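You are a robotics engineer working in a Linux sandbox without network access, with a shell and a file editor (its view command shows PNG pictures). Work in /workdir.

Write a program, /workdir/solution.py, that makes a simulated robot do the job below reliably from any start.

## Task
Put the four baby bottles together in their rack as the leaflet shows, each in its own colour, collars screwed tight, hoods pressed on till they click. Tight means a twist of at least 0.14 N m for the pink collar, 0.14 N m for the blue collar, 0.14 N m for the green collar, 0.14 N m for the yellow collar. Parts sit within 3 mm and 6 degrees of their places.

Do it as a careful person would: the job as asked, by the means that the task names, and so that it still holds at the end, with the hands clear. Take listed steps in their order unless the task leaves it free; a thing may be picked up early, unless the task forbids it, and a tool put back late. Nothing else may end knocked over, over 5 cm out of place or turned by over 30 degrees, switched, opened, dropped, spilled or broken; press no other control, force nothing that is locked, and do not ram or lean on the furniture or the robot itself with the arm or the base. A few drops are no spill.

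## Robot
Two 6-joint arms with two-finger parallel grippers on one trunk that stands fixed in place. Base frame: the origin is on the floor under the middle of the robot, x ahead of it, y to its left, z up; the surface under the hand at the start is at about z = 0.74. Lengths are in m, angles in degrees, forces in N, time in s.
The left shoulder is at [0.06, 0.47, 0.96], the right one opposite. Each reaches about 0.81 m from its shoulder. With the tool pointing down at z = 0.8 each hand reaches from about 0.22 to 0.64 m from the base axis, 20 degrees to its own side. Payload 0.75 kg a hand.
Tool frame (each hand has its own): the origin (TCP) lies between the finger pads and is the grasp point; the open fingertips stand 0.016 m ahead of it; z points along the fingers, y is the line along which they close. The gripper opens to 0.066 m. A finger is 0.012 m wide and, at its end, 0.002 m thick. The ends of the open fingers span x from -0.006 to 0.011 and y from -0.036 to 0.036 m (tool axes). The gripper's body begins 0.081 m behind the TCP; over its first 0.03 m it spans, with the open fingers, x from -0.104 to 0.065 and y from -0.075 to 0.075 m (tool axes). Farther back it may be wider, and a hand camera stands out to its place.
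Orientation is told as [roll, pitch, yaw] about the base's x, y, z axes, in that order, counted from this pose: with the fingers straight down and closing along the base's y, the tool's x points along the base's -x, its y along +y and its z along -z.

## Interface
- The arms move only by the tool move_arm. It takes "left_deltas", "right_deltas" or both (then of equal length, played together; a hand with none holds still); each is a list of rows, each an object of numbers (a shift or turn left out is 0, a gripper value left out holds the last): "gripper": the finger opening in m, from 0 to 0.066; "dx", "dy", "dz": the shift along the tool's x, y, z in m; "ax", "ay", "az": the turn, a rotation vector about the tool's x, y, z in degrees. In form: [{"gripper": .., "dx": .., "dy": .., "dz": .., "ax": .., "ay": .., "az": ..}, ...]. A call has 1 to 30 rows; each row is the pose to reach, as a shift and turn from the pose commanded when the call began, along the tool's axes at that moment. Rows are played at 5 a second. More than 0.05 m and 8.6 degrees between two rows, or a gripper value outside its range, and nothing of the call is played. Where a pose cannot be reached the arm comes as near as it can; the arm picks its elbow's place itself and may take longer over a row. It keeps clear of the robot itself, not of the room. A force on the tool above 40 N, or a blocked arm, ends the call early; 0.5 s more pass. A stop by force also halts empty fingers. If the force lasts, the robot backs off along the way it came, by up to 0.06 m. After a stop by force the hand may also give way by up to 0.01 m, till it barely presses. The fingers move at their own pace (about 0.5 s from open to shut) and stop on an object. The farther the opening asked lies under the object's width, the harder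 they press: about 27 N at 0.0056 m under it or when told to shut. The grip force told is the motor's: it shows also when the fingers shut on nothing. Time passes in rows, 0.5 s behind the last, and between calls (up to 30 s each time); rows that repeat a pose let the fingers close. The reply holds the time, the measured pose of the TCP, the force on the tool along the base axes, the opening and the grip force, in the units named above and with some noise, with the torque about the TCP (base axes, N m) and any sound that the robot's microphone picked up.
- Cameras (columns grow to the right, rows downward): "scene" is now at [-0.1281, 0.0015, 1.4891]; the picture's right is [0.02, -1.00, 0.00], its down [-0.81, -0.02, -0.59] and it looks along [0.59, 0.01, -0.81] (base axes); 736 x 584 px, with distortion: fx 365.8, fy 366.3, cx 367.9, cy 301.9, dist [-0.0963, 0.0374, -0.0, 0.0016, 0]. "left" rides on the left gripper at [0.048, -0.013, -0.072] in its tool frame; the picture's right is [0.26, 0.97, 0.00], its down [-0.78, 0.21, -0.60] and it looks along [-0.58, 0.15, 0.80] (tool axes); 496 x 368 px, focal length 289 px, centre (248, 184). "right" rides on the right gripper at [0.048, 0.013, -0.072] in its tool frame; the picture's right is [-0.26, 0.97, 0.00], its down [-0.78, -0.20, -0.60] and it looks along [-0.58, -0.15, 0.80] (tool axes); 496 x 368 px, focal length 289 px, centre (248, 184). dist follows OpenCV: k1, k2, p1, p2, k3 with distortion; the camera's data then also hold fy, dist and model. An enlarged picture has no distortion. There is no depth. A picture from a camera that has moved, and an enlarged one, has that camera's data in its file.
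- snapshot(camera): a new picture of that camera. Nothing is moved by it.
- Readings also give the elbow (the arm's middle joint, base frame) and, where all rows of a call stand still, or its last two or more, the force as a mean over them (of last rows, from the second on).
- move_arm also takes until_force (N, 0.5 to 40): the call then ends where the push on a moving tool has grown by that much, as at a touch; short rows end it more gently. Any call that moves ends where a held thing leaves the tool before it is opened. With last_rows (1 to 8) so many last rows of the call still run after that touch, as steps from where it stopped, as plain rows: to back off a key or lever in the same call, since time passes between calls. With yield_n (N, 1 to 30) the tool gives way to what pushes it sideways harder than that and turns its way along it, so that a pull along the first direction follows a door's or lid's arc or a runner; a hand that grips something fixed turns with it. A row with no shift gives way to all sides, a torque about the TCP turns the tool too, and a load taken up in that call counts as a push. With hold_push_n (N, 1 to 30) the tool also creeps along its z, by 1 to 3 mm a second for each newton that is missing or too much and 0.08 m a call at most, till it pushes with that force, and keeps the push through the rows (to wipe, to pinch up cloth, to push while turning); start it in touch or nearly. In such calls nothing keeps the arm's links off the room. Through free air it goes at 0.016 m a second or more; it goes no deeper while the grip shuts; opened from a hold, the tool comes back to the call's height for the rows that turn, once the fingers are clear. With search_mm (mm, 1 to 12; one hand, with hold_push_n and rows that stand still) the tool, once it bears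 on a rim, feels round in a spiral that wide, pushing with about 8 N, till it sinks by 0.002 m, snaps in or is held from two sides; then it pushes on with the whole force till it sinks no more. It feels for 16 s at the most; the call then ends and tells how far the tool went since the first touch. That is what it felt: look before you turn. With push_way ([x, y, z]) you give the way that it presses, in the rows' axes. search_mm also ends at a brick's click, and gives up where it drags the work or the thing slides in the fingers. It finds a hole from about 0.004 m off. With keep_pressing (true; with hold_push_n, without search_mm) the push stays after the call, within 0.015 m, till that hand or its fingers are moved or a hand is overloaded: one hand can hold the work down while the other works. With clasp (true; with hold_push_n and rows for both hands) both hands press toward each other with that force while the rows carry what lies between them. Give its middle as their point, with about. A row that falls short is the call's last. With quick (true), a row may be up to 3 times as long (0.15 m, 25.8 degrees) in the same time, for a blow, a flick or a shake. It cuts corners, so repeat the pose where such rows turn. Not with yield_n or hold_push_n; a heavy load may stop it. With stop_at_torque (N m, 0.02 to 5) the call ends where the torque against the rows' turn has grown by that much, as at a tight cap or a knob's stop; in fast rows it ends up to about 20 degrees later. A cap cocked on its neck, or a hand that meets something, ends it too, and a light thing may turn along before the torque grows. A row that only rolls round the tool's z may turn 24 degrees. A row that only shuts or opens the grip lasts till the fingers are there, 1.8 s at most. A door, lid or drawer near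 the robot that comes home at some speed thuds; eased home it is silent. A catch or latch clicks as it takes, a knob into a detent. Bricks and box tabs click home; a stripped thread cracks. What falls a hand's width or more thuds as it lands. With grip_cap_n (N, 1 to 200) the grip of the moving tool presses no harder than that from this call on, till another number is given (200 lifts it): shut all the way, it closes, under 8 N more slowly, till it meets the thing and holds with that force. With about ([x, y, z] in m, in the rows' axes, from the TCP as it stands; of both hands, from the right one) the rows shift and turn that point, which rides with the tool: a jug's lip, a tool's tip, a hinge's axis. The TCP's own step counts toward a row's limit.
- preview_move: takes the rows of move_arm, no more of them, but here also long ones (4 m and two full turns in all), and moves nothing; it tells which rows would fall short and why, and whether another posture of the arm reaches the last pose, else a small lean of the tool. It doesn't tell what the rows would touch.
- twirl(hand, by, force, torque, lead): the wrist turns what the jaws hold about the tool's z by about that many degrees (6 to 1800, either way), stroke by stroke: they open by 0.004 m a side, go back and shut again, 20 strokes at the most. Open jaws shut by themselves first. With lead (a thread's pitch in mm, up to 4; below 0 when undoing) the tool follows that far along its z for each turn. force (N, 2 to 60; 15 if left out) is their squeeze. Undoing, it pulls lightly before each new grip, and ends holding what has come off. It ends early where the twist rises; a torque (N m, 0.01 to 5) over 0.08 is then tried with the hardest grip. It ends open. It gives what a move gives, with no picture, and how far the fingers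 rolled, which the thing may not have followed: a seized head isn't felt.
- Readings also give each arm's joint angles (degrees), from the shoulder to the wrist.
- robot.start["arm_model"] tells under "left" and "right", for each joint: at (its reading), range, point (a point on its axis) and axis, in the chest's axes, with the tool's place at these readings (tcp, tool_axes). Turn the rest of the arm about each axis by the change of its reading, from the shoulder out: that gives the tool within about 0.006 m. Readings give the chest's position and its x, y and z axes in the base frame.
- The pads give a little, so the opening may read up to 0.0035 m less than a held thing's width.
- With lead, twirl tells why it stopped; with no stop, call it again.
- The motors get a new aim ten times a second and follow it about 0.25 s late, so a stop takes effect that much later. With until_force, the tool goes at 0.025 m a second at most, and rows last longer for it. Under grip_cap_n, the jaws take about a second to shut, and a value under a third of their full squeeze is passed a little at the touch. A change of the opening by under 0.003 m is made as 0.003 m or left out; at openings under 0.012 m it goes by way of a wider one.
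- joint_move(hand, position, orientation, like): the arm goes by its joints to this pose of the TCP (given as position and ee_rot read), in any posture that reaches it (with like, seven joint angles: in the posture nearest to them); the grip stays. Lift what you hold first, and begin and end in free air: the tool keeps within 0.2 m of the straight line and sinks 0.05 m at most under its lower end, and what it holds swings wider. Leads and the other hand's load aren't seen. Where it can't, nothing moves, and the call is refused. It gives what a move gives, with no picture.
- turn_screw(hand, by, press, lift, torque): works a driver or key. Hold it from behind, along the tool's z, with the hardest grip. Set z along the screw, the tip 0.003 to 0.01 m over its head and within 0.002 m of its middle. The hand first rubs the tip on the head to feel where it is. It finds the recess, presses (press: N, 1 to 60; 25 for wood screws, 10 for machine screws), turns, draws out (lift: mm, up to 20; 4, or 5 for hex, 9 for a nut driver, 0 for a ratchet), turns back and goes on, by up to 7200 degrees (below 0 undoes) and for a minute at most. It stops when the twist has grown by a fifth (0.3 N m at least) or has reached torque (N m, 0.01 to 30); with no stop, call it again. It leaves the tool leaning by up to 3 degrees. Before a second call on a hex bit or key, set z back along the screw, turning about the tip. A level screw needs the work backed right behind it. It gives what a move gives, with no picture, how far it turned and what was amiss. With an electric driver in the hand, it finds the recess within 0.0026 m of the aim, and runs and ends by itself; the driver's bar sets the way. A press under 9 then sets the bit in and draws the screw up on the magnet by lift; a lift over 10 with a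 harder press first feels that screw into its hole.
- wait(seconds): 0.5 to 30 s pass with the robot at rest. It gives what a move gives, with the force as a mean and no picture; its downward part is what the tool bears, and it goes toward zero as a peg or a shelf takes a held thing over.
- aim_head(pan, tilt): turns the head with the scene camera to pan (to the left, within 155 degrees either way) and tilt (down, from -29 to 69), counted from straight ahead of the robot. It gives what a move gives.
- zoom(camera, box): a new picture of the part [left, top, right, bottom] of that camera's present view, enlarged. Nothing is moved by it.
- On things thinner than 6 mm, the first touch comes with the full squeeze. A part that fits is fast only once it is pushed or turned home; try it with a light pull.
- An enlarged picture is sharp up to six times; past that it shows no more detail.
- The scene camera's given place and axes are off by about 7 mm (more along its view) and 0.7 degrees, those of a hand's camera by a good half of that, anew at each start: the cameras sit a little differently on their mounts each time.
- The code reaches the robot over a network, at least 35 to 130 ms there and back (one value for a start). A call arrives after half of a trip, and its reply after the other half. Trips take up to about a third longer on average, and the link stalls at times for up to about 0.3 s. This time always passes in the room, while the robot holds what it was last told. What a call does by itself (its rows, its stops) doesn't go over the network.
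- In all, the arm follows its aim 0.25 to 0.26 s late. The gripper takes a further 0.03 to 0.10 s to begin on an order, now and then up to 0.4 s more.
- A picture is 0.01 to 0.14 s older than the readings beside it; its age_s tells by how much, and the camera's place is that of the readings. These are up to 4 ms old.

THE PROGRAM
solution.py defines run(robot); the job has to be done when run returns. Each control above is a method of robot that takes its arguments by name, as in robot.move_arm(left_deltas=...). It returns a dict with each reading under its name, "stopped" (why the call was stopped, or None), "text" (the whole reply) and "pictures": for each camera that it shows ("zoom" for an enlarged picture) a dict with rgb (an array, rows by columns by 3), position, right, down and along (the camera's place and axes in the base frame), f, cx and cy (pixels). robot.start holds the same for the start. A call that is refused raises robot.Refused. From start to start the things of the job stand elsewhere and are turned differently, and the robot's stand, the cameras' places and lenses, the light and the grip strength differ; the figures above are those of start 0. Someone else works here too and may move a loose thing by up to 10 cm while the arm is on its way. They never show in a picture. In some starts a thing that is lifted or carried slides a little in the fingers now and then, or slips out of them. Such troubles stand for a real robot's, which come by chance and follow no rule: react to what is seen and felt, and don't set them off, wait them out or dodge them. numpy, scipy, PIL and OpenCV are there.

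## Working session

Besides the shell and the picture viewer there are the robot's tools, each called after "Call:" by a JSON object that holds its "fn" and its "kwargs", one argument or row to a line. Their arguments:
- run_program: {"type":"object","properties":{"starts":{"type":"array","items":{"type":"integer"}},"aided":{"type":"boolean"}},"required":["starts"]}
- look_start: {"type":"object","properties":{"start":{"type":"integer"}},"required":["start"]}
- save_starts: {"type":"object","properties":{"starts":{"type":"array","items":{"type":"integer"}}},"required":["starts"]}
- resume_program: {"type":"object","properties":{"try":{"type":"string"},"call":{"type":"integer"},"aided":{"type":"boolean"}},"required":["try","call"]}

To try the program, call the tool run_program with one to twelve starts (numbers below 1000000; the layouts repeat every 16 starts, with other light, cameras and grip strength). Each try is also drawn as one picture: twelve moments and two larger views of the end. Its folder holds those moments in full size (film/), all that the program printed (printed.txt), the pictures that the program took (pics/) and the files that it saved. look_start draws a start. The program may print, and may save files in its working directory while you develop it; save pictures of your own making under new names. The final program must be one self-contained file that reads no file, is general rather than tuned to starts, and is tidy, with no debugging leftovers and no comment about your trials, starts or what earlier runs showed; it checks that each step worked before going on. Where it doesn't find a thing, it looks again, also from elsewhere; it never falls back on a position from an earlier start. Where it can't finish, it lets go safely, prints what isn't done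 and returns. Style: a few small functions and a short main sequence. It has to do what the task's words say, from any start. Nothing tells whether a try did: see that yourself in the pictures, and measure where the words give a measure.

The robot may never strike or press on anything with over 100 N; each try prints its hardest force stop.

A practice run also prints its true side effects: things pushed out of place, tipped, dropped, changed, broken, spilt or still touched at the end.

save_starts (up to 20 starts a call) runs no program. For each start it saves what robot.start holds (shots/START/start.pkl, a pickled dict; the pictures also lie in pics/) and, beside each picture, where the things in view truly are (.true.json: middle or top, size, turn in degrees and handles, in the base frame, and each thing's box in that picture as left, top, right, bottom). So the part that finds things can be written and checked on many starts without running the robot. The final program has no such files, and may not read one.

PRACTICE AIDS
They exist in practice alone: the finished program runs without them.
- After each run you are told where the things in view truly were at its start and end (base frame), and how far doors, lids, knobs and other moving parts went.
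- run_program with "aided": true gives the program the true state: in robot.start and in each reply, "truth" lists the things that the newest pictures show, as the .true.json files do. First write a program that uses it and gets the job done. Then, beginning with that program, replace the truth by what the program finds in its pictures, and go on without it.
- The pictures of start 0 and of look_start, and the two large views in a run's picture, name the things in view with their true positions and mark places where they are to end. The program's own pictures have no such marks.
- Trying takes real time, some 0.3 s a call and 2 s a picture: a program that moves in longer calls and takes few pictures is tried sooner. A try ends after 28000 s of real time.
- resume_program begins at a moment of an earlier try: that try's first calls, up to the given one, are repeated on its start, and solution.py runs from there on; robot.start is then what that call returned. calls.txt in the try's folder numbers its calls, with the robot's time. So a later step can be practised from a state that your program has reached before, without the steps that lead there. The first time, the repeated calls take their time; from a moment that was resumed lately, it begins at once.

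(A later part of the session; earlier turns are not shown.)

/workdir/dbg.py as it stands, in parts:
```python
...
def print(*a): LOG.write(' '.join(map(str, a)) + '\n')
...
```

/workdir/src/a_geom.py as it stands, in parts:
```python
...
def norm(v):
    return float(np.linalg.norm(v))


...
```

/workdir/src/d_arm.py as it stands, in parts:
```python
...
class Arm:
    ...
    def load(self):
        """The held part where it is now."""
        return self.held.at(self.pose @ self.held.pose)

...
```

```bash
cd /workdir; cat dbg.py; cat ed.py
```

```text
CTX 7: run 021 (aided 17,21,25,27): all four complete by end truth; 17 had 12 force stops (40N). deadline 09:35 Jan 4
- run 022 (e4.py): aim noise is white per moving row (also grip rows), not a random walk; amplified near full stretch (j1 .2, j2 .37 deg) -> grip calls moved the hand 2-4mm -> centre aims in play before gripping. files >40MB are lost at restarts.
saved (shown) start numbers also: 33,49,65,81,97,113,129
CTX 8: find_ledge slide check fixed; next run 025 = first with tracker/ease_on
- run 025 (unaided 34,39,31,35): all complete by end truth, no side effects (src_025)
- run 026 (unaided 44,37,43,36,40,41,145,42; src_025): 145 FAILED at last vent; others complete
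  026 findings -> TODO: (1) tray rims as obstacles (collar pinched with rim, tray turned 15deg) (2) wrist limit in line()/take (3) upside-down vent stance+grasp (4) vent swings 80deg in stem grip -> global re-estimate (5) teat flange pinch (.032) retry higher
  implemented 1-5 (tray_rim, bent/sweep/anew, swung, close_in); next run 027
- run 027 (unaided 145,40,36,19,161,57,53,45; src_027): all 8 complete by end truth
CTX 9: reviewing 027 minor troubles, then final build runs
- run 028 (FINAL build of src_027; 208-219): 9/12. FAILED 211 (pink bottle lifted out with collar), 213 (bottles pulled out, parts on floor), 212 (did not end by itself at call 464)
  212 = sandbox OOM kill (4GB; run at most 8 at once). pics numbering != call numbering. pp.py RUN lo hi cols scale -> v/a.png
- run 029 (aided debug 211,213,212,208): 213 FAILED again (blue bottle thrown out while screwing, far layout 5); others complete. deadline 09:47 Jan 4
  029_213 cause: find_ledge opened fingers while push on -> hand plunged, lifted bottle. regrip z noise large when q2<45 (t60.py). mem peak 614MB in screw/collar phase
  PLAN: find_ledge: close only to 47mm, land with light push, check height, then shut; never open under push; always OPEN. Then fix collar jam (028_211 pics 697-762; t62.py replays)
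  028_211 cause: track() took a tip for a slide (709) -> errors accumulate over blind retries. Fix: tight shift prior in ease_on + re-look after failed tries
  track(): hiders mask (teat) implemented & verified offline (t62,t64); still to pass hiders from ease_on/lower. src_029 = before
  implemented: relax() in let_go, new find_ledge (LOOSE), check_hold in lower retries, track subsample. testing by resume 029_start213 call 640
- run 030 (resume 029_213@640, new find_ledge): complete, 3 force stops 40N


# ---- debug tail
import pickle, os, time, traceback
np.set_printoptions(precision=2, suppress=True, linewidth=200)
SHOTS, DBG = [], dict(calls=0, truth=[], states={})
LOG = open('log.txt', 'w', buffering=1)
def print(*a): LOG.write(' '.join(map(str, a)) + '\n')
def plain(p): return p and (p.kind, p.colour, p.pose.p, p.pose.R, p.squash)
def unplain(t): return t and Part(t[0], t[1], Pose(t[2], t[3]), *t[4:])
def fmt(x):
    if isinstance(x, np.ndarray): return '[' + ' '.join(f'{v:.3f}' if abs(x).max() < 1.3 else f'{v:.1f}' for v in x.ravel()) + ']'
    return f'{x:.4g}' if isinstance(x, float) else str(x)
def note(tag, view, part, *info):
    rig = DBG['rig']; parts = part if isinstance(part, list) else [part] if part else []
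    extra = ''
    if view is not None and len(parts) == 1:
        T = [t for t in DBG['truth'] if parts[0].kind.replace('ring', 'rack') in t['name'] and norm(np.array(t['centre']) - parts[0].middle) < .03]
        T.sort(key=lambda t: norm(np.array(t['centre']) - parts[0].middle))
        if T: extra = f" | T d={fmt((parts[0].middle - T[0]['centre']) * 1000 + 1e-9)} tilt {T[0]['tilt']}"
    for v in view if isinstance(view, list) else [view] if view is not None else []:
        SHOTS.append(dict(tag=tag, jpg=cv2.imencode('.jpg', v.rgb.clip(0, 255).astype(np.uint8), [cv2.IMWRITE_JPEG_QUALITY, 94, cv2.IMWRITE_JPEG_SAMPLING_FACTOR, cv2.IMWRITE_JPEG_SAMPLING_FACTOR_444])[1], f=v.f, cx=v.centre[0] + .5, cy=v.centre[1] + .5, p=v.pose.p, R=v.pose.R,
                          side=v.arm and v.arm.side, q=getattr(v, 'q', None), tool=v.arm and (v.arm.pose.p, v.arm.pose.R), width=v.arm and v.arm.width, parts=[plain(p) for p in parts], truth=DBG['truth']))
    print(f"{rig.last['time_s']:.0f}s c{DBG['calls']}", f'#{len(SHOTS) - 1}' if view is not None else '', tag, parts[0] if len(parts) == 1 else '', *map(fmt, info), extra)
class Proxy:
    def __init__(self, robot): self.real, self.start, self.Refused = robot, robot.start, robot.Refused
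    def __getattr__(self, name):
        def call(**kw):
            DBG['calls'] += 1
            r = getattr(self.real, name)(**kw)
            if r.get('pictures') and 'truth' in r: DBG['truth'] = r['truth']
            heard = [l for l in r['text'].split('\n') if l.startswith('heard')]
            if heard or r.get('stopped'): print('   !', name, heard, r.get('stopped'))
            for l in r['text'].split('\n'):
                key = ''.join(c for c in l[:30] if c.isalpha())[:14]
                if key not in DBG.setdefault('keys', set()):
                    DBG['keys'].add(key)
                    if DBG['calls'] > 16: print('   ?', l[:200])
            return r
        return call
def save_state(bench, tag):
    rig = bench.rig
    DBG['states'][DBG['calls']] = dict(tag=tag, errors=rig.errors, head=rig.head if not DBG['states'] else None,
        arms=[dict(errors=a.errors, aim=a.aim.copy(), strain=a.strain, held=plain(a.held), held_width=a.held_width, parked=a.parked, push=a.push, mishaps=a.mishaps) for a in rig.arms],
        loose=[plain(p) for p in bench.loose], holders=[plain(p) for p in bench.holders], askew=[plain(p) for p in bench.askew],
        stacks={c: [plain(p) for p in s] for c, s in bench.stacks.items()}, edge=bench.edge, done=set(bench.done), vacant=list(bench.vacant), failed=[(f.p, f.R) for f in bench.failed], missed=[plain(p) for p in bench.missed], decoys=[plain(p) for p in bench.decoys], surveyed=bench.surveyed, rims=np.array([p.pose.p for p in bench.rims]), clicked=rig.clicked)
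    print(f"== {tag} t={rig.last['time_s']:.0f} call {DBG['calls']} cpu {time.process_time():.0f} mem {__import__('resource').getrusage(0).ru_maxrss // 1024}")
def load_state(bench, D, call):
    S, rig = D['states'][call], bench.rig
    rig.errors, rig.head = S['errors'], D['head']
    for a, s in zip(rig.arms, S['arms']): a.__dict__.update(s); a.held = unplain(s['held'])
    bench.loose, bench.holders, bench.askew = ([unplain(p) for p in S[k]] for k in ('loose', 'holders', 'askew'))
    bench.stacks = {c: [unplain(p) for p in s] for c, s in S['stacks'].items()}; bench.edge, bench.done = S['edge'], S['done']
    bench.vacant, bench.failed, bench.surveyed, rig.clicked = S['vacant'], [Pose(*f) for f in S['failed']], S['surveyed'], S['clicked']; DBG['calls'] = call
    bench.rims = [Part('post', None, Pose(p)) for p in S.get('rims', [])]; bench.surveyed *= 'rims' in S
    bench.missed, bench.decoys = ([unplain(p) for p in S[k]] for k in ('missed', 'decoys'))
_run, _next_move, _draw_rack, _look_round, _Bench, _Rig = run, next_move, draw_rack, look_round, Bench, Rig
class Halt(Exception): pass
def next_move(bench):
    kind = (ORDER + ('end',))[min(map(len, bench.stacks.values()))]
    save_state(bench, kind)
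    if OPT.get('until') == kind or OPT.get('moves', 1e9) <= 0: raise Halt()
    more = _next_move(bench)
    if more and 'moves' in OPT: OPT['moves'] -= 1
    return more
def draw_rack(bench):
    if 'resume' in OPT and DBG['D']['states'][OPT['resume'][1]]['tag'] != 'rack': return
    save_state(bench, 'rack'); return _draw_rack(bench)
def look_round(bench):
    if 'resume' not in OPT: return _look_round(bench)
    load_state(bench, DBG['D'], OPT['resume'][1]); bench.rig.call('wait', seconds=.5)
def Rig(robot):
    rig = _Rig.__new__(_Rig); DBG['rig'] = rig; rig.__init__(robot); return rig
def run(robot):
    proxy = Proxy(robot)
    if 'resume' in OPT:
        DBG['D'] = pickle.load(open(f"/workdir/runs/{OPT['resume'][0]}/data.pkl", 'rb')); proxy.start = DBG['D']['start']
    try: _run(proxy)
    except Halt: pass
    except Exception: print(traceback.format_exc()); __import__('sys').stdout.write('CRASH\n')
    finally: pickle.dump(dict(shots=SHOTS, states=DBG['states'], start=proxy.start, head=DBG['rig'].head), open('data.pkl', 'wb'))
def sub(f,a,b):
    f='src/'+f if not f.startswith(('dbg','dev')) else f
    import glob
    f=glob.glob(f+'*')[0]
    s=open(f).read(); assert s.count(a)>=1,(f,a); open(f,'w').write(s.replace(a,b,1))
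def redef(f,name,text):
    """replace a top-level def (or method if name starts with spaces)"""
    import glob,re
    f=glob.glob('src/'+f+'*')[0]; s=open(f).read()
    ind=name[:len(name)-len(name.lstrip())]; a=s.index('\n'+ind+'def '+name.strip()+'(')+1
    m=re.search(r'\n\n+(?=(?:'+ind+r')?[^\s])' if ind else r'\n\n\n(?=[^\s])',s[a:]); b=a+m.start() if m else len(s.rstrip('\n'))
    open(f,'w').write(s[:a]+text.strip('\n')+s[b:])
```

```bash
cd /workdir && grep -n "turn \|stroke\|  !" runs/030_start213/log.txt | cut -c1-190 | head -120
```

```text
24:   ? right joints allow a turn about the tool's z of: [170.0, -170.0]
28:877s c644  strokes blue collar right 15 80 
32:890s c654  turn  0 12 [-0.243 -0.152 1.169] 0.09 [-0.067 0.058 -0.072] [6.8 6.8 9.1] 0.0435 12 
33:892s c655  turn  8 12 [0.609 0.310 1.120] 0.09 [-0.017 -0.026 -0.090] [-7.3 -8.7 15.1] 0.0435 12 
34:894s c659 #3 stroke blue collar 80 5.7 0  | T d=[2.1 -3.9 0.2] tilt 0
39:916s c677  turn  0 12 [-1.1 -1.1 1.4] 0.07 [-0.117 0.102 -0.045] [9.1 7.3 9.3] 0.0447 12 
40:918s c678  turn  8 12 [-0.686 0.148 0.988] 0.04 [-0.092 -0.073 -0.015] [-6.6 -7.5 14.4] 0.0447 12 
41:921s c682 #7 stroke blue collar 160 4.7 0  | T d=[2.1 -2.9 0.3] tilt 0
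45:936s c693  turn  0 12 [-1.5 -2.1 1.4] 0.06 [0.020 0.188 -0.072] [9.9 8.2 10.4] 0.0444 12 
46:938s c694  turn  8 12 [-1.4 -0.4 1.2] 0.08 [-0.194 -0.115 -0.027] [-4.9 -6.8 12.4] 0.0444 12 
47:941s c698 #10 stroke blue collar 240 4.1 0  | T d=[2.1 -2.9 -0.5] tilt 0
51:959s c710  turn  0 12 [-0.8 -0.5 1.6] 0.04 [-0.025 0.124 -0.036] [8.5 6.4 8.6] 0.0435 12 
52:961s c711  turn  8 12 [0.011 -0.256 1.095] 0.09 [-0.247 -0.057 -0.023] [-5.4 -6.6 13.7] 0.0435 12 
53:964s c715 #13 stroke blue collar 320 3 0  | T d=[3.1 -2.9 -0.4] tilt 0
57:980s c728  turn  0 12 [-0.8 -0.8 1.4] 0.03 [0.009 0.087 -0.037] [8.6 7.8 9.5] 0.0447 12 
58:982s c729  turn  8 12 [-0.187 -0.665 0.941] 0.07 [-0.059 -0.069 -0.053] [-6.3 -7.0 12.8] 0.0447 12 
59:985s c733 #16 stroke blue collar 400 2 0  | T d=[3.1 -2.9 -0.3] tilt 0
63:1000s c743  turn  0 12 [-0.8 -1.5 1.3] 0.04 [0.070 0.120 -0.060] [11.0 8.6 9.3] 0.0444 12 
64:1002s c744  turn  8 12 [0.012 -0.363 1.061] 0.05 [-0.076 -0.021 -0.026] [-5.8 -7.8 13.8] 0.0441 12 
65:1004s c748 #19 stroke blue collar 480 1.2 0  | T d=[3.1 -2.9 -0.2] tilt 0
70:   ! move_arm [] stopped in row 8 (right hand): the force on the tool passed its limit at 40 N (the readings are from after the stop); the commanded pose is now the measured one
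73:1024s c764  turn  0 27 [-0.410 0.597 1.057] -0.05 [0.094 0.243 0.026] [5.5 5.1 2.7] 0.0435 0 
74:1026s c768 #23 stroke blue collar 520 1 0  | T d=[2.1 -3.9 -0.2] tilt 0
78:1038s c778  turn  0 23 [-1.9 -2.3 0.6] 0.21 [-0.045 0.214 -0.210] [7.9 8.0 16.0] 0.0435 23 
79:1042s c779  turn  8 23 [-1.7 0.1 0.4] 0.19 [-0.106 -0.006 -0.173] [-8.1 -8.0 22.3] 0.0435 23 
80:1045s c783 #26 stroke blue collar 600 0.4 0.15  | T d=[2.1 -3.9 0.6] tilt 0
102:   ? left joints allow a turn about the tool's z of: [170.0, -170.0]
105:1097s c821  strokes green collar left 0 240 
109:1112s c831  turn  0 12 [0.810 0.073 0.872] 0.04 [-0.127 0.108 -0.044] [0.7 0.1 14.4] 0.0435 12 
110:1114s c832  turn  8 12 [0.568 0.011 0.754] 0.05 [0.237 -0.023 -0.052] [-3.2 4.7 14.5] 0.0435 12 
111:1116s c833  turn  16 12 [0.908 -1.069 0.533] 0.04 [0.118 0.433 -0.042] [2.4 -3.7 19.0] 0.0435 12 
112:1118s c834  turn  24 12 [-0.956 0.601 1.061] 0.09 [0.027 0.028 -0.086] [7.1 -7.9 8.0] 0.0435 12 
113:1121s c835  turn  32 12 [-1.069 0.320 0.891] 0.01 [-0.000 0.057 -0.008] [6.2 -8.0 7.4] 0.0435 12 
114:1123s c836  turn  40 12 [-1.035 0.757 0.974] 0.05 [-0.079 0.119 -0.054] [4.4 -4.8 7.1] 0.0435 12 
115:1126s c840 #39 stroke green collar 240 3.8 0 
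120:1154s c856  turn  0 12 [0.916 -0.085 0.983] 0.08 [0.044 0.229 -0.083] [-3.5 5.5 15.6] 0.0435 12 
121:1156s c857  turn  8 12 [1.091 -0.492 0.753] 0.06 [-0.068 0.359 -0.055] [2.1 -2.8 19.9] 0.0435 12 
122:1158s c858  turn  16 12 [1.7 -1.2 0.8] 0.08 [0.164 0.173 -0.084] [-2.7 3.6 17.0] 0.0435 12 
123:1160s c859  turn  24 12 [-0.953 0.525 0.894] 0.06 [0.157 0.199 -0.060] [6.2 -8.8 8.6] 0.0435 12 
124:1162s c860  turn  32 12 [-0.569 0.676 0.895] 0.08 [0.064 0.089 -0.081] [5.5 -5.8 6.3] 0.0435 12 
125:1165s c861  turn  40 12 [-0.450 0.315 0.884] 0.08 [0.119 -0.072 -0.084] [6.0 -6.9 10.2] 0.0435 12 
126:1168s c865 #43 stroke green collar 480 1.1 0 
131:   ! move_arm [] stopped in row 8 (left hand): the force on the tool passed its limit at 40 N (the readings are from after the stop); the commanded pose is now the measured one
133:1192s c882  turn  0 27 [-0.7 1.3 0.9] -0.07 [-0.305 0.072 0.065] [4.3 -4.8 6.7] 0.0435 0 
134:1194s c886 #47 stroke green collar 520 0.9 0 
138:1208s c897  turn  0 23 [-0.934 -0.150 0.233] 0.26 [0.168 0.081 -0.259] [-3.9 7.2 21.8] 0.0435 23 
139:1211s c901 #50 stroke green collar 560 0.3 0.21 
167:1296s c955  strokes pink collar left 15 80 
171:1309s c965  turn  0 12 [-1.8 1.8 0.9] 0.06 [-0.047 -0.106 -0.052] [0.8 -2.9 8.2] 0.0447 12 
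172:1311s c966  turn  8 12 [0.605 1.234 0.943] 0.07 [-0.158 -0.005 -0.031] [-6.7 7.3 14.3] 0.0447 12 
173:1314s c970 #65 stroke pink collar 80 5.5 0  | T d=[1.7 -3.0 -0.3] tilt 0
177:1328s c981  turn  0 12 [-0.508 1.059 0.955] 0.02 [0.027 0.186 -0.027] [6.5 -8.3 9.9] 0.0441 12 
178:1331s c982  turn  8 12 [0.300 0.858 0.941] 0.07 [-0.097 -0.060 -0.049] [-5.4 5.4 13.0] 0.0441 12 
179:1334s c986 #68 stroke pink collar 160 4.7 0  | T d=[1.7 -3.0 -0.2] tilt 0
184:1353s c1002  turn  0 12 [-0.9 1.4 0.8] 0.07 [-0.011 -0.220 -0.066] [-0.9 0.6 7.1] 0.0435 12 
185:1355s c1003  turn  8 12 [0.794 0.686 0.915] 0.06 [-0.044 -0.097 -0.052] [-6.9 5.8 14.3] 0.0435 12 
186:1358s c1007 #72 stroke pink collar 240 3.7 0  | T d=[0.7 -3.0 -1.1] tilt 0
191:1377s c1023  turn  0 12 [-1.6 2.1 0.9] 0.05 [-0.092 0.107 -0.024] [4.8 -5.7 9.9] 0.0444 12 
192:1380s c1024  turn  8 12 [0.7 1.6 0.9] 0.05 [-0.053 -0.059 -0.036] [-7.1 6.4 14.6] 0.0444 12 
193:1382s c1028 #76 stroke pink collar 320 2.9 0  | T d=[1.7 -3.0 -1.0] tilt 0
197:1397s c1038  turn  0 12 [-1.0 1.4 1.2] 0.07 [-0.022 0.115 -0.064] [6.6 -6.9 9.2] 0.0444 12 
198:1399s c1039  turn  8 12 [0.736 1.052 0.841] 0.09 [-0.061 -0.066 -0.076] [-7.5 7.5 15.0] 0.0444 12 
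199:1402s c1043 #79 stroke pink collar 400 1.9 0  | T d=[0.7 -3.0 -0.9] tilt 0
204:1421s c1058  turn  0 12 [-0.291 1.224 1.090] 0.04 [-0.002 0.040 -0.037] [4.1 -4.8 7.6] 0.0435 12 
205:1423s c1059  turn  8 12 [1.158 0.161 0.844] 0.05 [-0.030 -0.127 -0.047] [-8.0 6.1 14.2] 0.0435 12 
206:1426s c1063 #83 stroke pink collar 480 1 0  | T d=[0.7 -3.0 -0.7] tilt 0
210:   ! move_arm [] stopped in row 8 (left hand): the force on the tool passed its limit at 40 N (the readings are from after the stop); the commanded pose is now the measured one
211:1440s c1073  turn  0 27 [0.2 2.3 1.4] -0 [0.063 -0.158 -0.015] [-7.7 7.9 -1.2] 0.0447 0 
212:1443s c1077 #86 stroke pink collar 520 1.4 0  | T d=[0.7 -2.0 -0.7] tilt 0
216:1455s c1087  turn  0 23 [-2.8 2.6 0.1] 0.16 [0.117 0.094 -0.197] [4.3 -5.9 16.2] 0.0444 23 
217:1458s c1088  turn  8 23 [0.8 3.3 -0.0] 0.24 [-0.184 -0.071 -0.197] [-8.1 7.8 22.1] 0.0444 23 
218:1460s c1092 #89 stroke pink collar 600 -0 0.15  | T d=[0.7 -2.0 0.1] tilt 0
244:   ! move_arm ['heard: snap'] None
266:   ! move_arm ['heard: snap'] None
288:   ! move_arm ['heard: snap'] None
309:   ! move_arm ['heard: snap'] None
```

```bash
cd /workdir && sed -n 44,160p src/h_handle.py
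```

```text
def best_plan(bench, parts, colours):
    options = []
    for arm, standing in itertools.product(bench.rig.arms, (True, False)):
        near = [part for part in parts if norm(part.middle - arm.shoulder) < 0.8 and (part.pose.lean < 35) == standing]
        options += plans(bench, arm, near, colours, standing) if near else []
    for plan in sorted(options, key=lambda plan: plan.cost)[:150]:
        if plan.cost < np.inf and plan.arm.sweep(plan.grasp.shifted(UP * 0.05), plan.grasp) < 60:
            return plan
    raise Trouble(f'there is no way to take the {parts[0]}')


def examine(bench, plan):
    """Looks at the part from above its grasp, and gives it as it is found there."""
    arm, part = plan.arm, plan.part
    top = max(part.columns()[:, 3].max(), FLOOR + 0.065)
    bench.go(arm, viewpoint(arm, plan.grasp.shifted(UP * (top + 0.02 - plan.grasp.out(TIP_CORNERS)[:, 2].min())), part), OPEN)
    view, others = arm.look(), bench.things(part)
    pixels = view.pixel(part.bulk + np.array(list(itertools.product(np.arange(-0.03, 0.03, 0.0025), repeat=2))) @ np.eye(3)[:2])
    shift, score = seek(view, [part], 0.012, others)
    options = [(part.shifted(shift), score, 0)]
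    if part not in bench.askew and (part.kind == 'vent' or part.pose.lean > 35):
        options += guesses(view, part.kind, part.colour, pixels, False, others)
    upright, aslant = ([3, 3, 2, 8, 8],) * 2 if part in bench.askew else ([5, 5, 2, 0.1, 0.1], [5, 5, 2.5, 8, 4])
    fits = [fit([view], found, aslant if found.pose.lean > 1 else upright, others)[:2] + (score,) for found, score, _ in options]
    found, share, score = max(fits, key=lambda f: f[1] + f[2] - 0.15 * (f[0].pose.lean > 120))
    note('examine', view, found, ' '.join(f'({f[0].pose.lean:.0f} {f[0].pose.p[2]:.3f} {f[1]:.2f} {f[2]:.2f})' for f in fits), (found.middle - part.middle) * 1000)
    if score < 0.45 or share < 0.4:
        bench.replace(part, None)
        (bench.decoys if any(norm(part.middle - other.middle) < 0.01 for other in bench.missed) else bench.missed).append(part)
        raise Trouble(f'the {part} is not where it was')
    r, z = found.shape.skin.T
    sunk = FLOOR - (found.pose.out(np.outer(z, UP))[:, 2] - r * norm(found.pose.axis[:2])).min()
    if sunk > 0 and found.pose.lean > 35:  # one picture tells little of how far away a thing is
        found = found.shifted((view.pose.p - found.bulk) * sunk / (view.pose.p - found.bulk)[2])
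    bench.replace(part, found)
    return found


def close_in(arm, grip, grasp):
    """Goes to the grasp, and shuts the fingers if nothing has kept them from it."""
    arm.glide(grasp, step=0.008)
    if norm(arm.pose.p - grasp.p) < 0.0065:
        arm.settle(grasp, 0.0015, 2)
    note('at', None, None, (arm.pose.p - grasp.p) * 1000, arm.force)
    if norm(arm.pose.p - grasp.p) < 0.0055:
        arm.shut(grip.force)
    note('shut', None, None, arm.width, (arm.pose.p - grasp.p) * 1000)


def take_hold(arm, part, grip, grasp, back, others=()):
    """Comes in to the grasp from this far back, with a last look on the way, and shuts the fingers.
    Gives whether they hold the part."""
    arm.grip(opening_for(grip.width), grip_cap_n=200)
    arm.glide(grasp.shifted(back))
    found, share, _ = fit([arm.look()], part, [1.5, 1.5, 1, 0.3, 0.3], others)
    note('last', arm.view, found, round(share, 2), (found.bulk - part.bulk) * 1000, arm.width)
    if share < 0.25:
        raise Trouble(f'the {part} is no longer there')
    grasp, soft = grasp.shifted(found.bulk - part.bulk), part.kind == 'teat'
    arm.settle(grasp.shifted(back), 0.0015, 3)
    close_in(arm, grip, grasp)
    if soft and arm.width > grip.width + 0.001:  # the fingertips have caught its flange
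        grasp, found = (thing.shifted(unit(back) * 0.003) for thing in (grasp, found))
        arm.grip(opening_for(grip.width), grip_cap_n=200)
        close_in(arm, grip, grasp)
    if not (-0.008 if soft else -0.0055) < arm.width - grip.width < (0.001 if soft else 0.005):
        arm.grip(opening_for(grip.width))
        arm.move(grasp.shifted(back), step=0.01)
        return False
    held = arm.pose.inv() @ found.pose
    held = held @ Pose([0, 0, 0], turn(UP * (heading(held.R[1]) - 90)))
    held = held.shifted([0, -held.out(UP * grip.height)[1], 0])
    squash = 1 + soft * np.clip(0.95 - arm.width / grip.width, 0.04, 0.15) * np.array([0.4, -1, 0.25])
    arm.held, arm.held_width, arm.seen, arm.mishaps = Part(part.kind, part.colour, held, squash), arm.width, None, 0
    return True


def held_from_above(arm):
    return arm.held.pose.lean > 180 - MOST_TILT - 7


def watch_load(arm, others):
    """Looks whether the held part has slid or tipped in the fingers since the last look."""
    view = arm.look()
    if arm.seen:
        arm.held = arm.held.at(arm.pose.inv() @ track(*arm.seen, view, arm.load, arm.pose.out(PAD), others).pose)
    arm.seen = view, arm.load
    return view


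def swung(view, part, pads):
    """The part as it shows if it has swung far round between the pads; else None."""
    options = [part.at(part.pose.turned(turn(pads.R[:, 1] * angle), pads.p)) for angle in range(-120, 121, 10)]
    found = sorted(((*seek(view, [option], 0.016, (), option.pose.R.T[::2] * [[0.25], [1]]), option) for option in options), key=lambda f: -f[1])
    fits = [fit([view], option.shifted(shift), [1.5, 1, 3, 2, 3], axes=option.pose.R) for shift, score, option in found[:4] if score > 0.6]
    note('swung', None, None, [(round(norm(turn_of(f[0].pose.R @ part.pose.R.T))), round(f[1], 2)) for f in fits], [round(f[1], 2) for f in found[:4]])
    return max([(None, 0.6), *fits], key=lambda f: f[1])[0]


def check_hold(arm, others):
    """Looks how the part sits in the fingers."""
    first, view, part = not arm.seen, watch_load(arm, others), arm.load
    found, share, _ = fit([view], part, [1, 0.4, 1, 0.3, 0.4], others, axes=part.pose.R)
    slid = part.shifted(seek(view, [part], 0.012, others, part.pose.R.T[::2])[0])
    slid, better, _ = fit([view], slid, [3, 0.6, 4, 0.6, 5], others, (7, 5, 3, 2, 1.5, 1.5), part, part.pose.R)
    note('hold', view, found, round(share, 2), part.pose.R.T @ (found.pose.p - part.pose.p) * 1000, round(better, 2), part.pose.R.T @ (slid.pose.p - part.pose.p) * 1000, turn_of(slid.pose.R @ part.pose.R.T) @ part.pose.R, arm.width)
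    if better > share + (0.15 if first else 0.35):
        found, share = slid, better
    if share < 0.35 and not first:
        found = swung(view, part, arm.pose @ Pose(PAD)) or found
    arm.held = part.at(arm.pose.inv() @ found.pose)
    arm.seen = view, arm.load
    return view


def take(bench, parts, colours):
```

```bash
cd /workdir && ls runs/030_start213 runs/028_start208 | head -40; cat runs/028_start208/*.txt | tail -5 | cut -c1-300; ls runs/028_start208/pics | head -5; cat t50.py; python3 - <<'E'
import json,glob
f=sorted(glob.glob('shots/0/pics/*.true.json'))[0]
T=json.load(open(f))
print(T if not isinstance(T,list) else T[:3])
E
```

```text
runs/028_start208:
calls.txt
film
film.png
pics
printed.txt
solution.py

runs/030_start213:
calls.txt
data.pkl
film
film.png
log.txt
pics
printed.txt
solution.py
Trouble: the hood does not sit on the blue stack.
pink: done
blue: done
green: done
yellow: done
000_left.json
000_left.png
000_right.json
000_right.png
000_scene.json
import re,sys,glob
for f in sorted(sum((glob.glob(f'runs/{r}_*/log.txt') for r in sys.argv[1:]),[])):
    print(f)
    cur=[]
    for l in open(f):
        if ' strokes ' in l:
            if cur: print('  ',' '.join(cur))
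            cur=[' '.join(l.split()[3:]).replace(' collar','')+':']
        m=re.search(r' turn +(\d+) (\d+) \[.*?\] (\S+) \[.*?\] \[(.*?)\] (\S+) (\S+)',l)
        if m: cur.append(f"{float(m[3])*100:.0f}" + (f"({float(m[4].split()[2]):.0f})" if m[2]!='12' else '') + ('!' if m[6]=='0' else ''))
        if ' stroke ' in l: cur.append('|')
    print('  ',' '.join(cur))
{'time_s': 0.0, 'things': [{'name': 'bottle rack', 'centre': [0.469, 0.14, 0.754], 'size': [0.17, 0.17, 0.029], 'yaw': -74.0, 'tilt': 0, 'foot_top_z': [0.74, 0.769], 'box': [72, 44, 215, 170]}, {'name': 'pink feeding bottle', 'centre': [0.567, 0.327, 0.793], 'size': [0.052, 0.052, 0.098], 'yaw': -119.0, 'tilt': 0, 'foot_top_z': [0.744, 0.842], 'box': [243, 185, 279, 249]}, {'name': 'vent tube', 'centre': [0.495, -0.335, 0.768], 'size': [0.037, 0.037, 0.056], 'yaw': 104.0, 'tilt': 0, 'foot_top_z': [0.74, 0.796]}, {'name': 'teat', 'centre': [0.351, -0.168, 0.765], 'size': [0.037, 0.035, 0.042], 'yaw': -90.0, 'tilt': 0, 'foot_top_z': [0.744, 0.786]}, {'name': 'blue feeding bottle', 'centre': [0.477, 0.453, 0.793], 'size': [0.052, 0.052, 0.098], 'yaw': -73.0, 'tilt': 0, 'foot_top_z': [0.744, 0.842], 'box': [358, 155, 375, 166]}, {'name': 'vent tube', 'centre': [0.567, -0.084, 0.782], 'size': [0.037, 0.037, 0.056], 'yaw': -90.0, 'tilt': 0, 'foot_top_z': [0.754, 0.81]}, {'name': 'teat', 'centre': [0.423, -0.085, 0.765], 'size': [0.037, 0.035, 0.042], 'yaw': -90.0, 'tilt': 0, 'foot_top_z': [0.744, 0.786]}, {'name': 'green feeding bottle', 'centre': [0.565, 0.497, 0.793], 'size': [0.052, 0.052, 0.098], 'yaw': -69.0, 'tilt': 0, 'foot_top_z': [0.744, 0.842]}, {'name': 'vent tube', 'centre': [0.619, -0.17, 0.768], 'size': [0.037, 0.037, 0.056], 'yaw': -5.0, 'tilt': 0, 'foot_top_z': [0.74, 0.796]}, {'name': 'teat', 'centre':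 [0.424, -0.251, 0.765], 'size': [0.037, 0.035, 0.042], 'yaw': -90.0, 'tilt': 0, 'foot_top_z': [0.744, 0.786]}, {'name': 'yellow feeding bottle', 'centre': [0.566, 0.412, 0.793], 'size': [0.052, 0.052, 0.098], 'yaw': -44.0, 'tilt': 0, 'foot_top_z': [0.744, 0.842], 'box': [293, 196, 334, 260]}, {'name': 'vent tube', 'centre': [0.495, -0.167, 0.782], 'size': [0.037, 0.037, 0.056], 'yaw': -90.0, 'tilt': 0, 'foot_top_z': [0.754, 0.81]}, {'name': 'teat', 'centre': [0.579, -0.336, 0.761], 'size': [0.037, 0.035, 0.042], 'yaw': -127.0, 'tilt': 0, 'foot_top_z': [0.74, 0.782]}, {'name': 'pink collar', 'centre': [0.35, -0.267, 0.753], 'size': [0.053, 0.053, 0.019], 'yaw': -36.0, 'tilt': 0, 'foot_top_z': [0.744, 0.763]}, {'name': 'pink hood', 'centre': [0.354, 0.495, 0.769], 'size': [0.053, 0.053, 0.05], 'yaw': -179.0, 'tilt': 0, 'foot_top_z': [0.744, 0.794], 'box': [407, 80, 467, 131]}, {'name': 'blue collar', 'centre': [0.495, -0.084, 0.753], 'size': [0.053, 0.053, 0.019], 'yaw': -90.0, 'tilt': 0, 'foot_top_z': [0.744, 0.763]}]}
```

```bash
cd /workdir && ls -la runs/*/data.pkl | awk '{print $5, $9}' | tail -30; cat > t70.py <<'E'
import pickle,sys,glob,numpy as np
for f in sorted(sum((glob.glob(f'runs/{r}_*/data.pkl') for r in sys.argv[1:]),[])):
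    D=pickle.load(open(f,'rb'))
    for c in ('pink','blue'):
        out=[];last=None;tot=0;b0=None
        for s in D['shots']:
            T={t['name']:t for t in s['truth']}
            if s['tag'] in('stroke','ledge') and c+' collar' in T and c+' feeding bottle' in T:
                col,b=T[c+' collar'],T[c+' feeding bottle']
                p=s['parts'][0]
                if np.linalg.norm(np.array(col['centre'][:2])-p[2][:2])>.02: continue
                if s['tag']=='ledge' and last is not None: continue
                rel=col['yaw']-b['yaw']
                if last is not None: tot+=(last-rel+20)%360-20
                else: b0=b['yaw']; out.append(f'rel0={rel%360:.0f}')
                last=rel; out.append(f"{tot:.0f}(b{(b0-b['yaw']+20)%360-20:.0f} z{col['centre'][2]*1000:.0f})")
        if out: print(f[5:-9],c,' '.join(out), f'relend={last%360:.0f}')
E
python3 t70.py 030 029 021 020
```

```text
68489 runs/022_start27/data.pkl
22682135 runs/024_start19/data.pkl
19936828 runs/024_start20/data.pkl
16253500 runs/024_start22/data.pkl
18869514 runs/024_start46/data.pkl
17606778 runs/025_start31/data.pkl
18145164 runs/025_start34/data.pkl
18232022 runs/025_start35/data.pkl
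19910469 runs/025_start39/data.pkl
37390003 runs/026_start145/data.pkl
20775814 runs/026_start36/data.pkl
20731192 runs/026_start37/data.pkl
22057017 runs/026_start40/data.pkl
19215315 runs/026_start41/data.pkl
18169127 runs/026_start42/data.pkl
20036543 runs/026_start43/data.pkl
21798707 runs/026_start44/data.pkl
18478930 runs/027_start145/data.pkl
19358084 runs/027_start161/data.pkl
18129205 runs/027_start19/data.pkl
17871933 runs/027_start36/data.pkl
20641453 runs/027_start40/data.pkl
18082766 runs/027_start45/data.pkl
20724035 runs/027_start53/data.pkl
20590139 runs/027_start57/data.pkl
21221713 runs/029_start208/data.pkl
20067679 runs/029_start211/data.pkl
21095577 runs/029_start212/data.pkl
44813312 runs/029_start213/data.pkl
11788772 runs/030_start213/data.pkl
029_start208 pink rel0=128 0(b0 z852) 236(b6 z849) 473(b9 z846) 540(b102 z845) relend=308
029_start208 blue rel0=41 0(b0 z852) 236(b4 z849) 473(b7 z846) 538(b21 z845) relend=223
029_start211 pink rel0=229 0(b0 z852) 226(b13 z849) 459(b20 z846) 532(b27 z845) relend=57
029_start211 blue rel0=78 0(b0 z851) 234(b4 z849) 470(b7 z846) 540(b54 z845) relend=258
029_start212 pink rel0=32 0(b0 z851) 234(b5 z849) 469(b8 z846) 534(b181 z845) relend=218
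029_start212 blue rel0=30 0(b0 z851) 238(b2 z849) 474(b6 z846) 540(b18 z845) relend=210
029_start213 blue rel0=108 0(b0 z851) 79(b2 z850) 157(b3 z849) 236(b3 z849) 314(b7 z848) 391(b10 z847) 469(b11 z846) relend=359
030_start213 pink rel0=114 0(b0 z851) 76(b3 z850) 155(b4 z849) 234(b9 z849) 311(b12 z848) 388(b14 z847) 466(b16 z846) 501(b14 z846) 529(b65 z845) relend=305
030_start213 blue rel0=108 0(b0 z851) 77(b3 z850) 154(b6 z849) 232(b7 z849) 312(b8 z848) 391(b9 z847) 469(b10 z846) 504(b9 z846) 528(b64 z845) relend=300
```

```bash
cd /workdir && python3 t50.py 029 030 027 | cut -c1-220
```

```text
runs/027_start145/log.txt
   yellow right 0 240: 3 2 8 6 2 0 | 7 5 2 4 7 4 | 10(29) 25(28) 25(30) -1(2)! |
   blue right 5 180: 7 4 5 5 6 | 2 -3 2 3 7 | -3(-2)! | 8(17) 4(16) 7(21) 24(21) 22(20) | 16(20) 22(20) 23(24) 21(24) 29(24) |
   green left 0 240: 7 7 6 3 6 4 | 6 9 2 4 5 6 | 3(26) 25(26) 26(27) |
   pink left 0 240: 2 6 4 9 5 3 | 4 4 6 8 7 5 | -4(0)! | 21(20) 15(23) 25(28) 15(11) 21(16) 19(16) | 26(25) |
runs/027_start161/log.txt
   yellow right 0 240: 4 6 4 -1 5 3 | 1 3 9 2 4 7 | 6(28) 25(28) 30(32) |
   blue right 5 160: 4 3 7 0 | 4 2 1 -0 | 4 4 2 6 | 4(21) 14(22) 29(25) |
   green left 0 240: 4 6 6 8 2 2 | 7 2 2 7 3 4 | 4(25) 31(25) |
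   pink left 5 180: 7 3 2 6 4 | 4 0 6 7 3 | -2(0)! | 13(18) 6(18) 3(21) 20(21) 25(22) |
runs/027_start19/log.txt
   yellow right 0 240: 4 1 5 5 3 3 | 3 0 3 5 -2 2 | 4(28) 16(29) 22(28) 21(21) 17(22) 16(20) | -2(2)! |
   blue right 0 240: 3 5 1 3 5 5 | -2 8 2 3 -1 3 | 7(27) 16(27) 26(27) 22(21) 22(20) 18(18) |
   pink left 0 240: 4 1 6 7 3 2 | 3 5 6 5 6 7 | 4(26) 24(25) 33(28) |
   green left 0 240: 3 0 3 2 4 7 | 4 5 3 1 2 3 | 6(25) 20(25) 25(26) 19(14) 21(20) 16(12) |
runs/027_start36/log.txt
   yellow right 0 240: 7 2 2 2 5 -1 | 4 4 1 8 5 2 | 0(26) 23(26) 24(27) 21(18) 17(17) 18(19) |
   blue right 0 240: 4 4 5 2 2 4 | 3 8 5 7 0 1 | 1(28) 23(27) 26(26) 25(20) 21(19) 15(21) |
   green left 0 240: 6 6 5 -0 -0 1 | 6 3 3 6 -1 5 | 11(25) 27(26) |
   pink left 0 240: 3 5 5 6 4 8 | 6 7 4 6 6 5 | 3(26) 19(27) 27(28) |
runs/027_start40/log.txt
   yellow right 0 240: 6 -1 5 1 8 5 | 3 1 2 1 6 5 | 12(25) 25(26) 29(26) |
   blue right 0 240: 8 4 5 1 0 6 | 4 6 9 6 5 2 | 4(25) 24(26) 22(28) 20(22) 18(18) 22(19) |
   pink left 0 240: 2 4 8 4 2 5 | 6 5 4 4 7 8 | 5(30) 29(27) |
   green left 0 240: 4 8 2 6 6 2 | 1 5 4 7 4 5 | 2(28) 28(27) |
runs/027_start45/log.txt
   yellow right 0 240: 7 6 9 1 4 2 | 6 4 2 3 5 1 | 5(27) 21(27) 22(26) 20(20) 18(21) 19(21) |
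   blue right 0 240: 3 7 6 7 6 4 | 6 4 4 2 6 1 | 2(27) 22(26) 24(29) 23(21) 22(23) 23(23) |
   green left 0 240: 8 4 3 7 5 1 | 9 6 5 2 5 5 | 12(25) 24(25) 34(26) |
   pink left 0 240: 7 2 5 8 5 4 | 5 7 3 4 2 0 | 13(28) 33(24) |
runs/027_start53/log.txt
   yellow right 0 240: 5 8 7 3 6 10 | 5 8 4 3 6 10 | 4(24) 24(27) 24(25) 24(17) 24(19) 22(20) |
   blue right 20 100: 10 9 9 | 2 6 10 | 4 3 8 | 2 7 10 | 6(22) 12(26) 12(27) | 18(24) -7(6)! |
   green left 0 240: 4 6 3 6 7 5 | 5 8 6 12 0 8 | 8(27) 28(27) |
   pink left 15 80: 4 5 | 5 9 | 5 8 | 4 8 | 3 6 | 6 5 | 10(21) 31(26) |
runs/027_start57/log.txt
   yellow right 0 240: 10 7 7 7 5 5 | 11 3 3 8 6 11 | 15(27) 28(25) |
   blue right 0 240: 8 8 3 5 4 6 | 7 8 3 4 7 8 | 6(26) 31(26) |
   green left 0 240:
   green left 0 240: 3 7 6 1 1 2 | 5 5 4 4 5 5 | 6(28) 23(30) 26(28) |
   pink left 0 240: 3 4 5 0 1 3 | 7 4 5 2 3 4 | 2(25) 23(26) 26(38) |
runs/029_start208/log.txt
   yellow left 0 240: 6 3 8 5 3 7 | 6 7 8 4 7 4 | 13(23) 34(24) |
   blue left 0 240: 4 3 2 6 2 9 | 4 7 6 6 3 4 | 9(25) 33(25) |
   green left 0 240: 4 8 7 5 5 7 | 8 8 5 8 8 3 | 9(25) 28(24) |
   pink left 0 240: 3 5 4 6 3 7 | 5 6 9 6 4 8 | 11(22) 26(24) 25(25) 39(19) |
runs/029_start211/log.txt
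   yellow right 0 240: 5 0 4 0 2 -0 | 6 3 1 4 4 1 | 6(28) 22(27) 26(27) 16(18) 21(21) 22(22) |
   blue right 0 240: 4 3 6 2 7 5 | 2 2 6 3 2 1 | 5(27) 26(28) 27(27) |
   pink left 0 240: -0 7 4 1 -0 7 | 1 4 5 -1 2 1 | 2(26) 26(30) |
   green left 0 240: -4 8 4 1 3 3 | 5 5 4 6 1 6 | 5(25) 23(25) 25(29) 25(20) 19(18) 24(18) |
runs/029_start212/log.txt
   yellow right 0 240: 7 0 1 5 4 3 | 5 2 1 -1 4 5 | 5(27) 22(28) 29(29) |
   blue right 0 240: 7 2 5 2 4 8 | 2 3 8 6 2 2 | 7(26) 27(26) |
   green left 0 240: 2 6 5 6 2 7 | 7 7 2 7 3 1 | 5(27) 21(29) -2(3)! | 26(23) 23(23) 24(26) 21(15) 15(13) 20(15) | 23(28) 25(28) 26(30) |
   pink left 0 240: 4 4 6 1 4 5 | 4 5 7 4 3 6 | 7(27) 26(29) 21(26) 22(17) 20(19) 16(19) |
runs/029_start213/log.txt
   yellow right 0 240: 3 5 6 6 -2 9 | 6 3 7 6 7 8 | 11(27) 23(28) 25(28) 32(18) |
   blue right 15 80: 3 9 | 4 5 | 2 8 | 2 4 | 6 8 | 3 6 |
runs/030_start213/log.txt
   blue right 15 80: 9 9 | 7 4 | 6 8 | 4 9 | 3 7 | 4 5 | -5(3)! | 21(16) 19(22) |
   green left 0 240: 4 5 4 9 1 5 | 8 6 8 6 8 8 | -7(7)! | 26(22) |
   pink left 15 80: 6 7 | 2 7 | 7 6 | 5 5 | 7 9 | 4 5 | -0(-1)! | 16(16) 24(22) |
```

```bash
cd /workdir && for f in runs/02[4-9]_*/log.txt runs/030_*/log.txt; do grep -A3 "passed its limit" $f | grep -v "^   ?" | grep -A1 "passed its" | tr '\n' ' ' | sed 's/-- */\n/g' | sed -E 's/.*stopped in (row [0-9]+).*limit at ([0-9]+ N).*measured one/\1 \2/' | cut -c1-130 | sed "s|^|$(echo $f | cut -c6-18) |"; echo; done | grep row; sed -n '/^def find_ledge/,/^def face/p' src_029/i_work.py | grep -v "note("
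```

```text
024_start19/l row 1 40 N 712s c576  turn  0 12 [1.7 1.6 15.7] 0.06 [-0.121 0.052 -0.064] [-2.5 -3.1 0.0] 0.0321 12  
024_start19/l row 7 40 N 897s c718  set down blue collar [0.380 -0.481 0.795] 3  
024_start46/l row 6 40 N 1126s c858  turn  0 27 [-0.7 0.8 2.3] 0.01 [0.268 -0.028 -0.035] [-7.9 7.7 -0.3] 0.0445 0  
025_start31/l row 6 40 N 947s c681  turn  0 27 [-1.7 -1.0 3.1] -0 [0.127 -0.055 -0.010] [-7.7 -8.5 0.1] 0.0437 0  
026_start145/ row 9 40 N 462s c355  set down vent [0.557 -0.370 0.800] 66  
026_start37/l row 7 40 N 1334s c948  turn  0 29 [0.1 1.8 1.7] -0.03 [0.096 -0.084 0.004] [-7.5 7.8 0.1] 0.0433 0  
026_start44/l row 5 40 N 884s c638  turn  0 27 [-0.825 0.715 0.181] -0.04 [0.046 0.123 0.037] [-2.0 2.2 6.0] 0.0435 0  
027_start145/ row 6 42 N 752s c564  turn  24 27 [-1.3 -0.5 3.1] -0.01 [-0.079 -0.044 0.009] [-2.8 -5.3 1.5] 0.0433 0  
027_start145/ row 7 40 N 888s c669  turn  0 27 [-1.0 -1.0 5.5] -0.03 [0.093 -0.059 0.020] [-8.2 -7.0 -1.6] 0.0433 0  
027_start145/ row 8 40 N 1260s c913  turn  0 27 [-2.0 -0.8 1.2] -0.04 [0.228 0.002 0.038] [-7.0 7.6 0.4] 0.0433 0  
027_start161/ row 6 40 N 1218s c860  turn  0 27 [-0.3 1.3 3.4] -0.02 [0.176 -0.078 0.002] [-8.4 10.1 0.1] 0.0433 0  
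029_start212/ row 3 43 N 1000s c740  turn  16 27 [1.3 0.7 1.7] -0.02 [0.075 0.001 0.023] [0.0 -1.3 2.8] 0.0435 0  
030_start213/ row 8 40 N 1024s c764  turn  0 27 [-0.410 0.597 1.057] -0.05 [0.094 0.243 0.026] [5.5 5.1 2.7] 0.0435 0  
030_start213/ row 8 40 N 1192s c882  turn  0 27 [-0.7 1.3 0.9] -0.07 [-0.305 0.072 0.065] [4.3 -4.8 6.7] 0.0435 0  
030_start213/ row 8 40 N 1440s c1073  turn  0 27 [0.2 2.3 1.4] -0 [0.063 -0.158 -0.015] [-7.7 7.9 -1.2] 0.0447 0  
def find_ledge(arm, pose, ledge):
    """Closes the fingertips lightly round the collar's upper part and slides them down onto its step.
    Takes how far the step is thought to lie above the pose, and gives how far it does."""
    for widest in (0.0468, 0.0468, 0.049, 0.049, 0.049, 0.054, 0.054):
        arm.settle(pose.shifted(UP * (ledge + 0.0025)), 0.0018)
        arm.shut(5)
        height = arm.pose.p[2] - pose.p[2]
        if 0.04 < arm.width < widest:
            arm.move(*[pose.shifted(UP * max(height - 0.0055, 0))] * 2, push=12)
            height = arm.pose.p[2] - pose.p[2]
            if arm.push and arm.width > (0.043 if height > 0.0035 else 0.04):
                return height
        ledge = max(ledge, height - 0.0005) if arm.width > 0.043 else min(ledge - 0.0005, height - 0.006)
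        arm.grip(ROUND_COLLAR)
    raise Trouble('the fingers do not find the collar\'s step')


def stroke(arm, poses, push):
    """Turns the collar through the poses, pressing the bottle into its ring so that it does not turn along.
    Gives the number of poses passed and the twists read on the way."""
    arm.grip(0, grip_cap_n=200)
    twists, passed, level = [], 0, arm.pose.p[2]
    while arm.push and passed < len(poses) - 1 and max(twists, default=0) < TIGHT + 0.11 and arm.pose.p[2] < level + 0.004:
        run = poses[passed + 1:passed + 9]
        stopped = arm.move(*run, push=push, stop_at_torque=0.3)['stopped'] or ''
        twists += [arm.twist] if arm.push else [0.3] if 'torque' in stopped else []
        passed += len(run) if arm.push else 0
    return passed, twists


def face(bench, arm, colour, pose):
```

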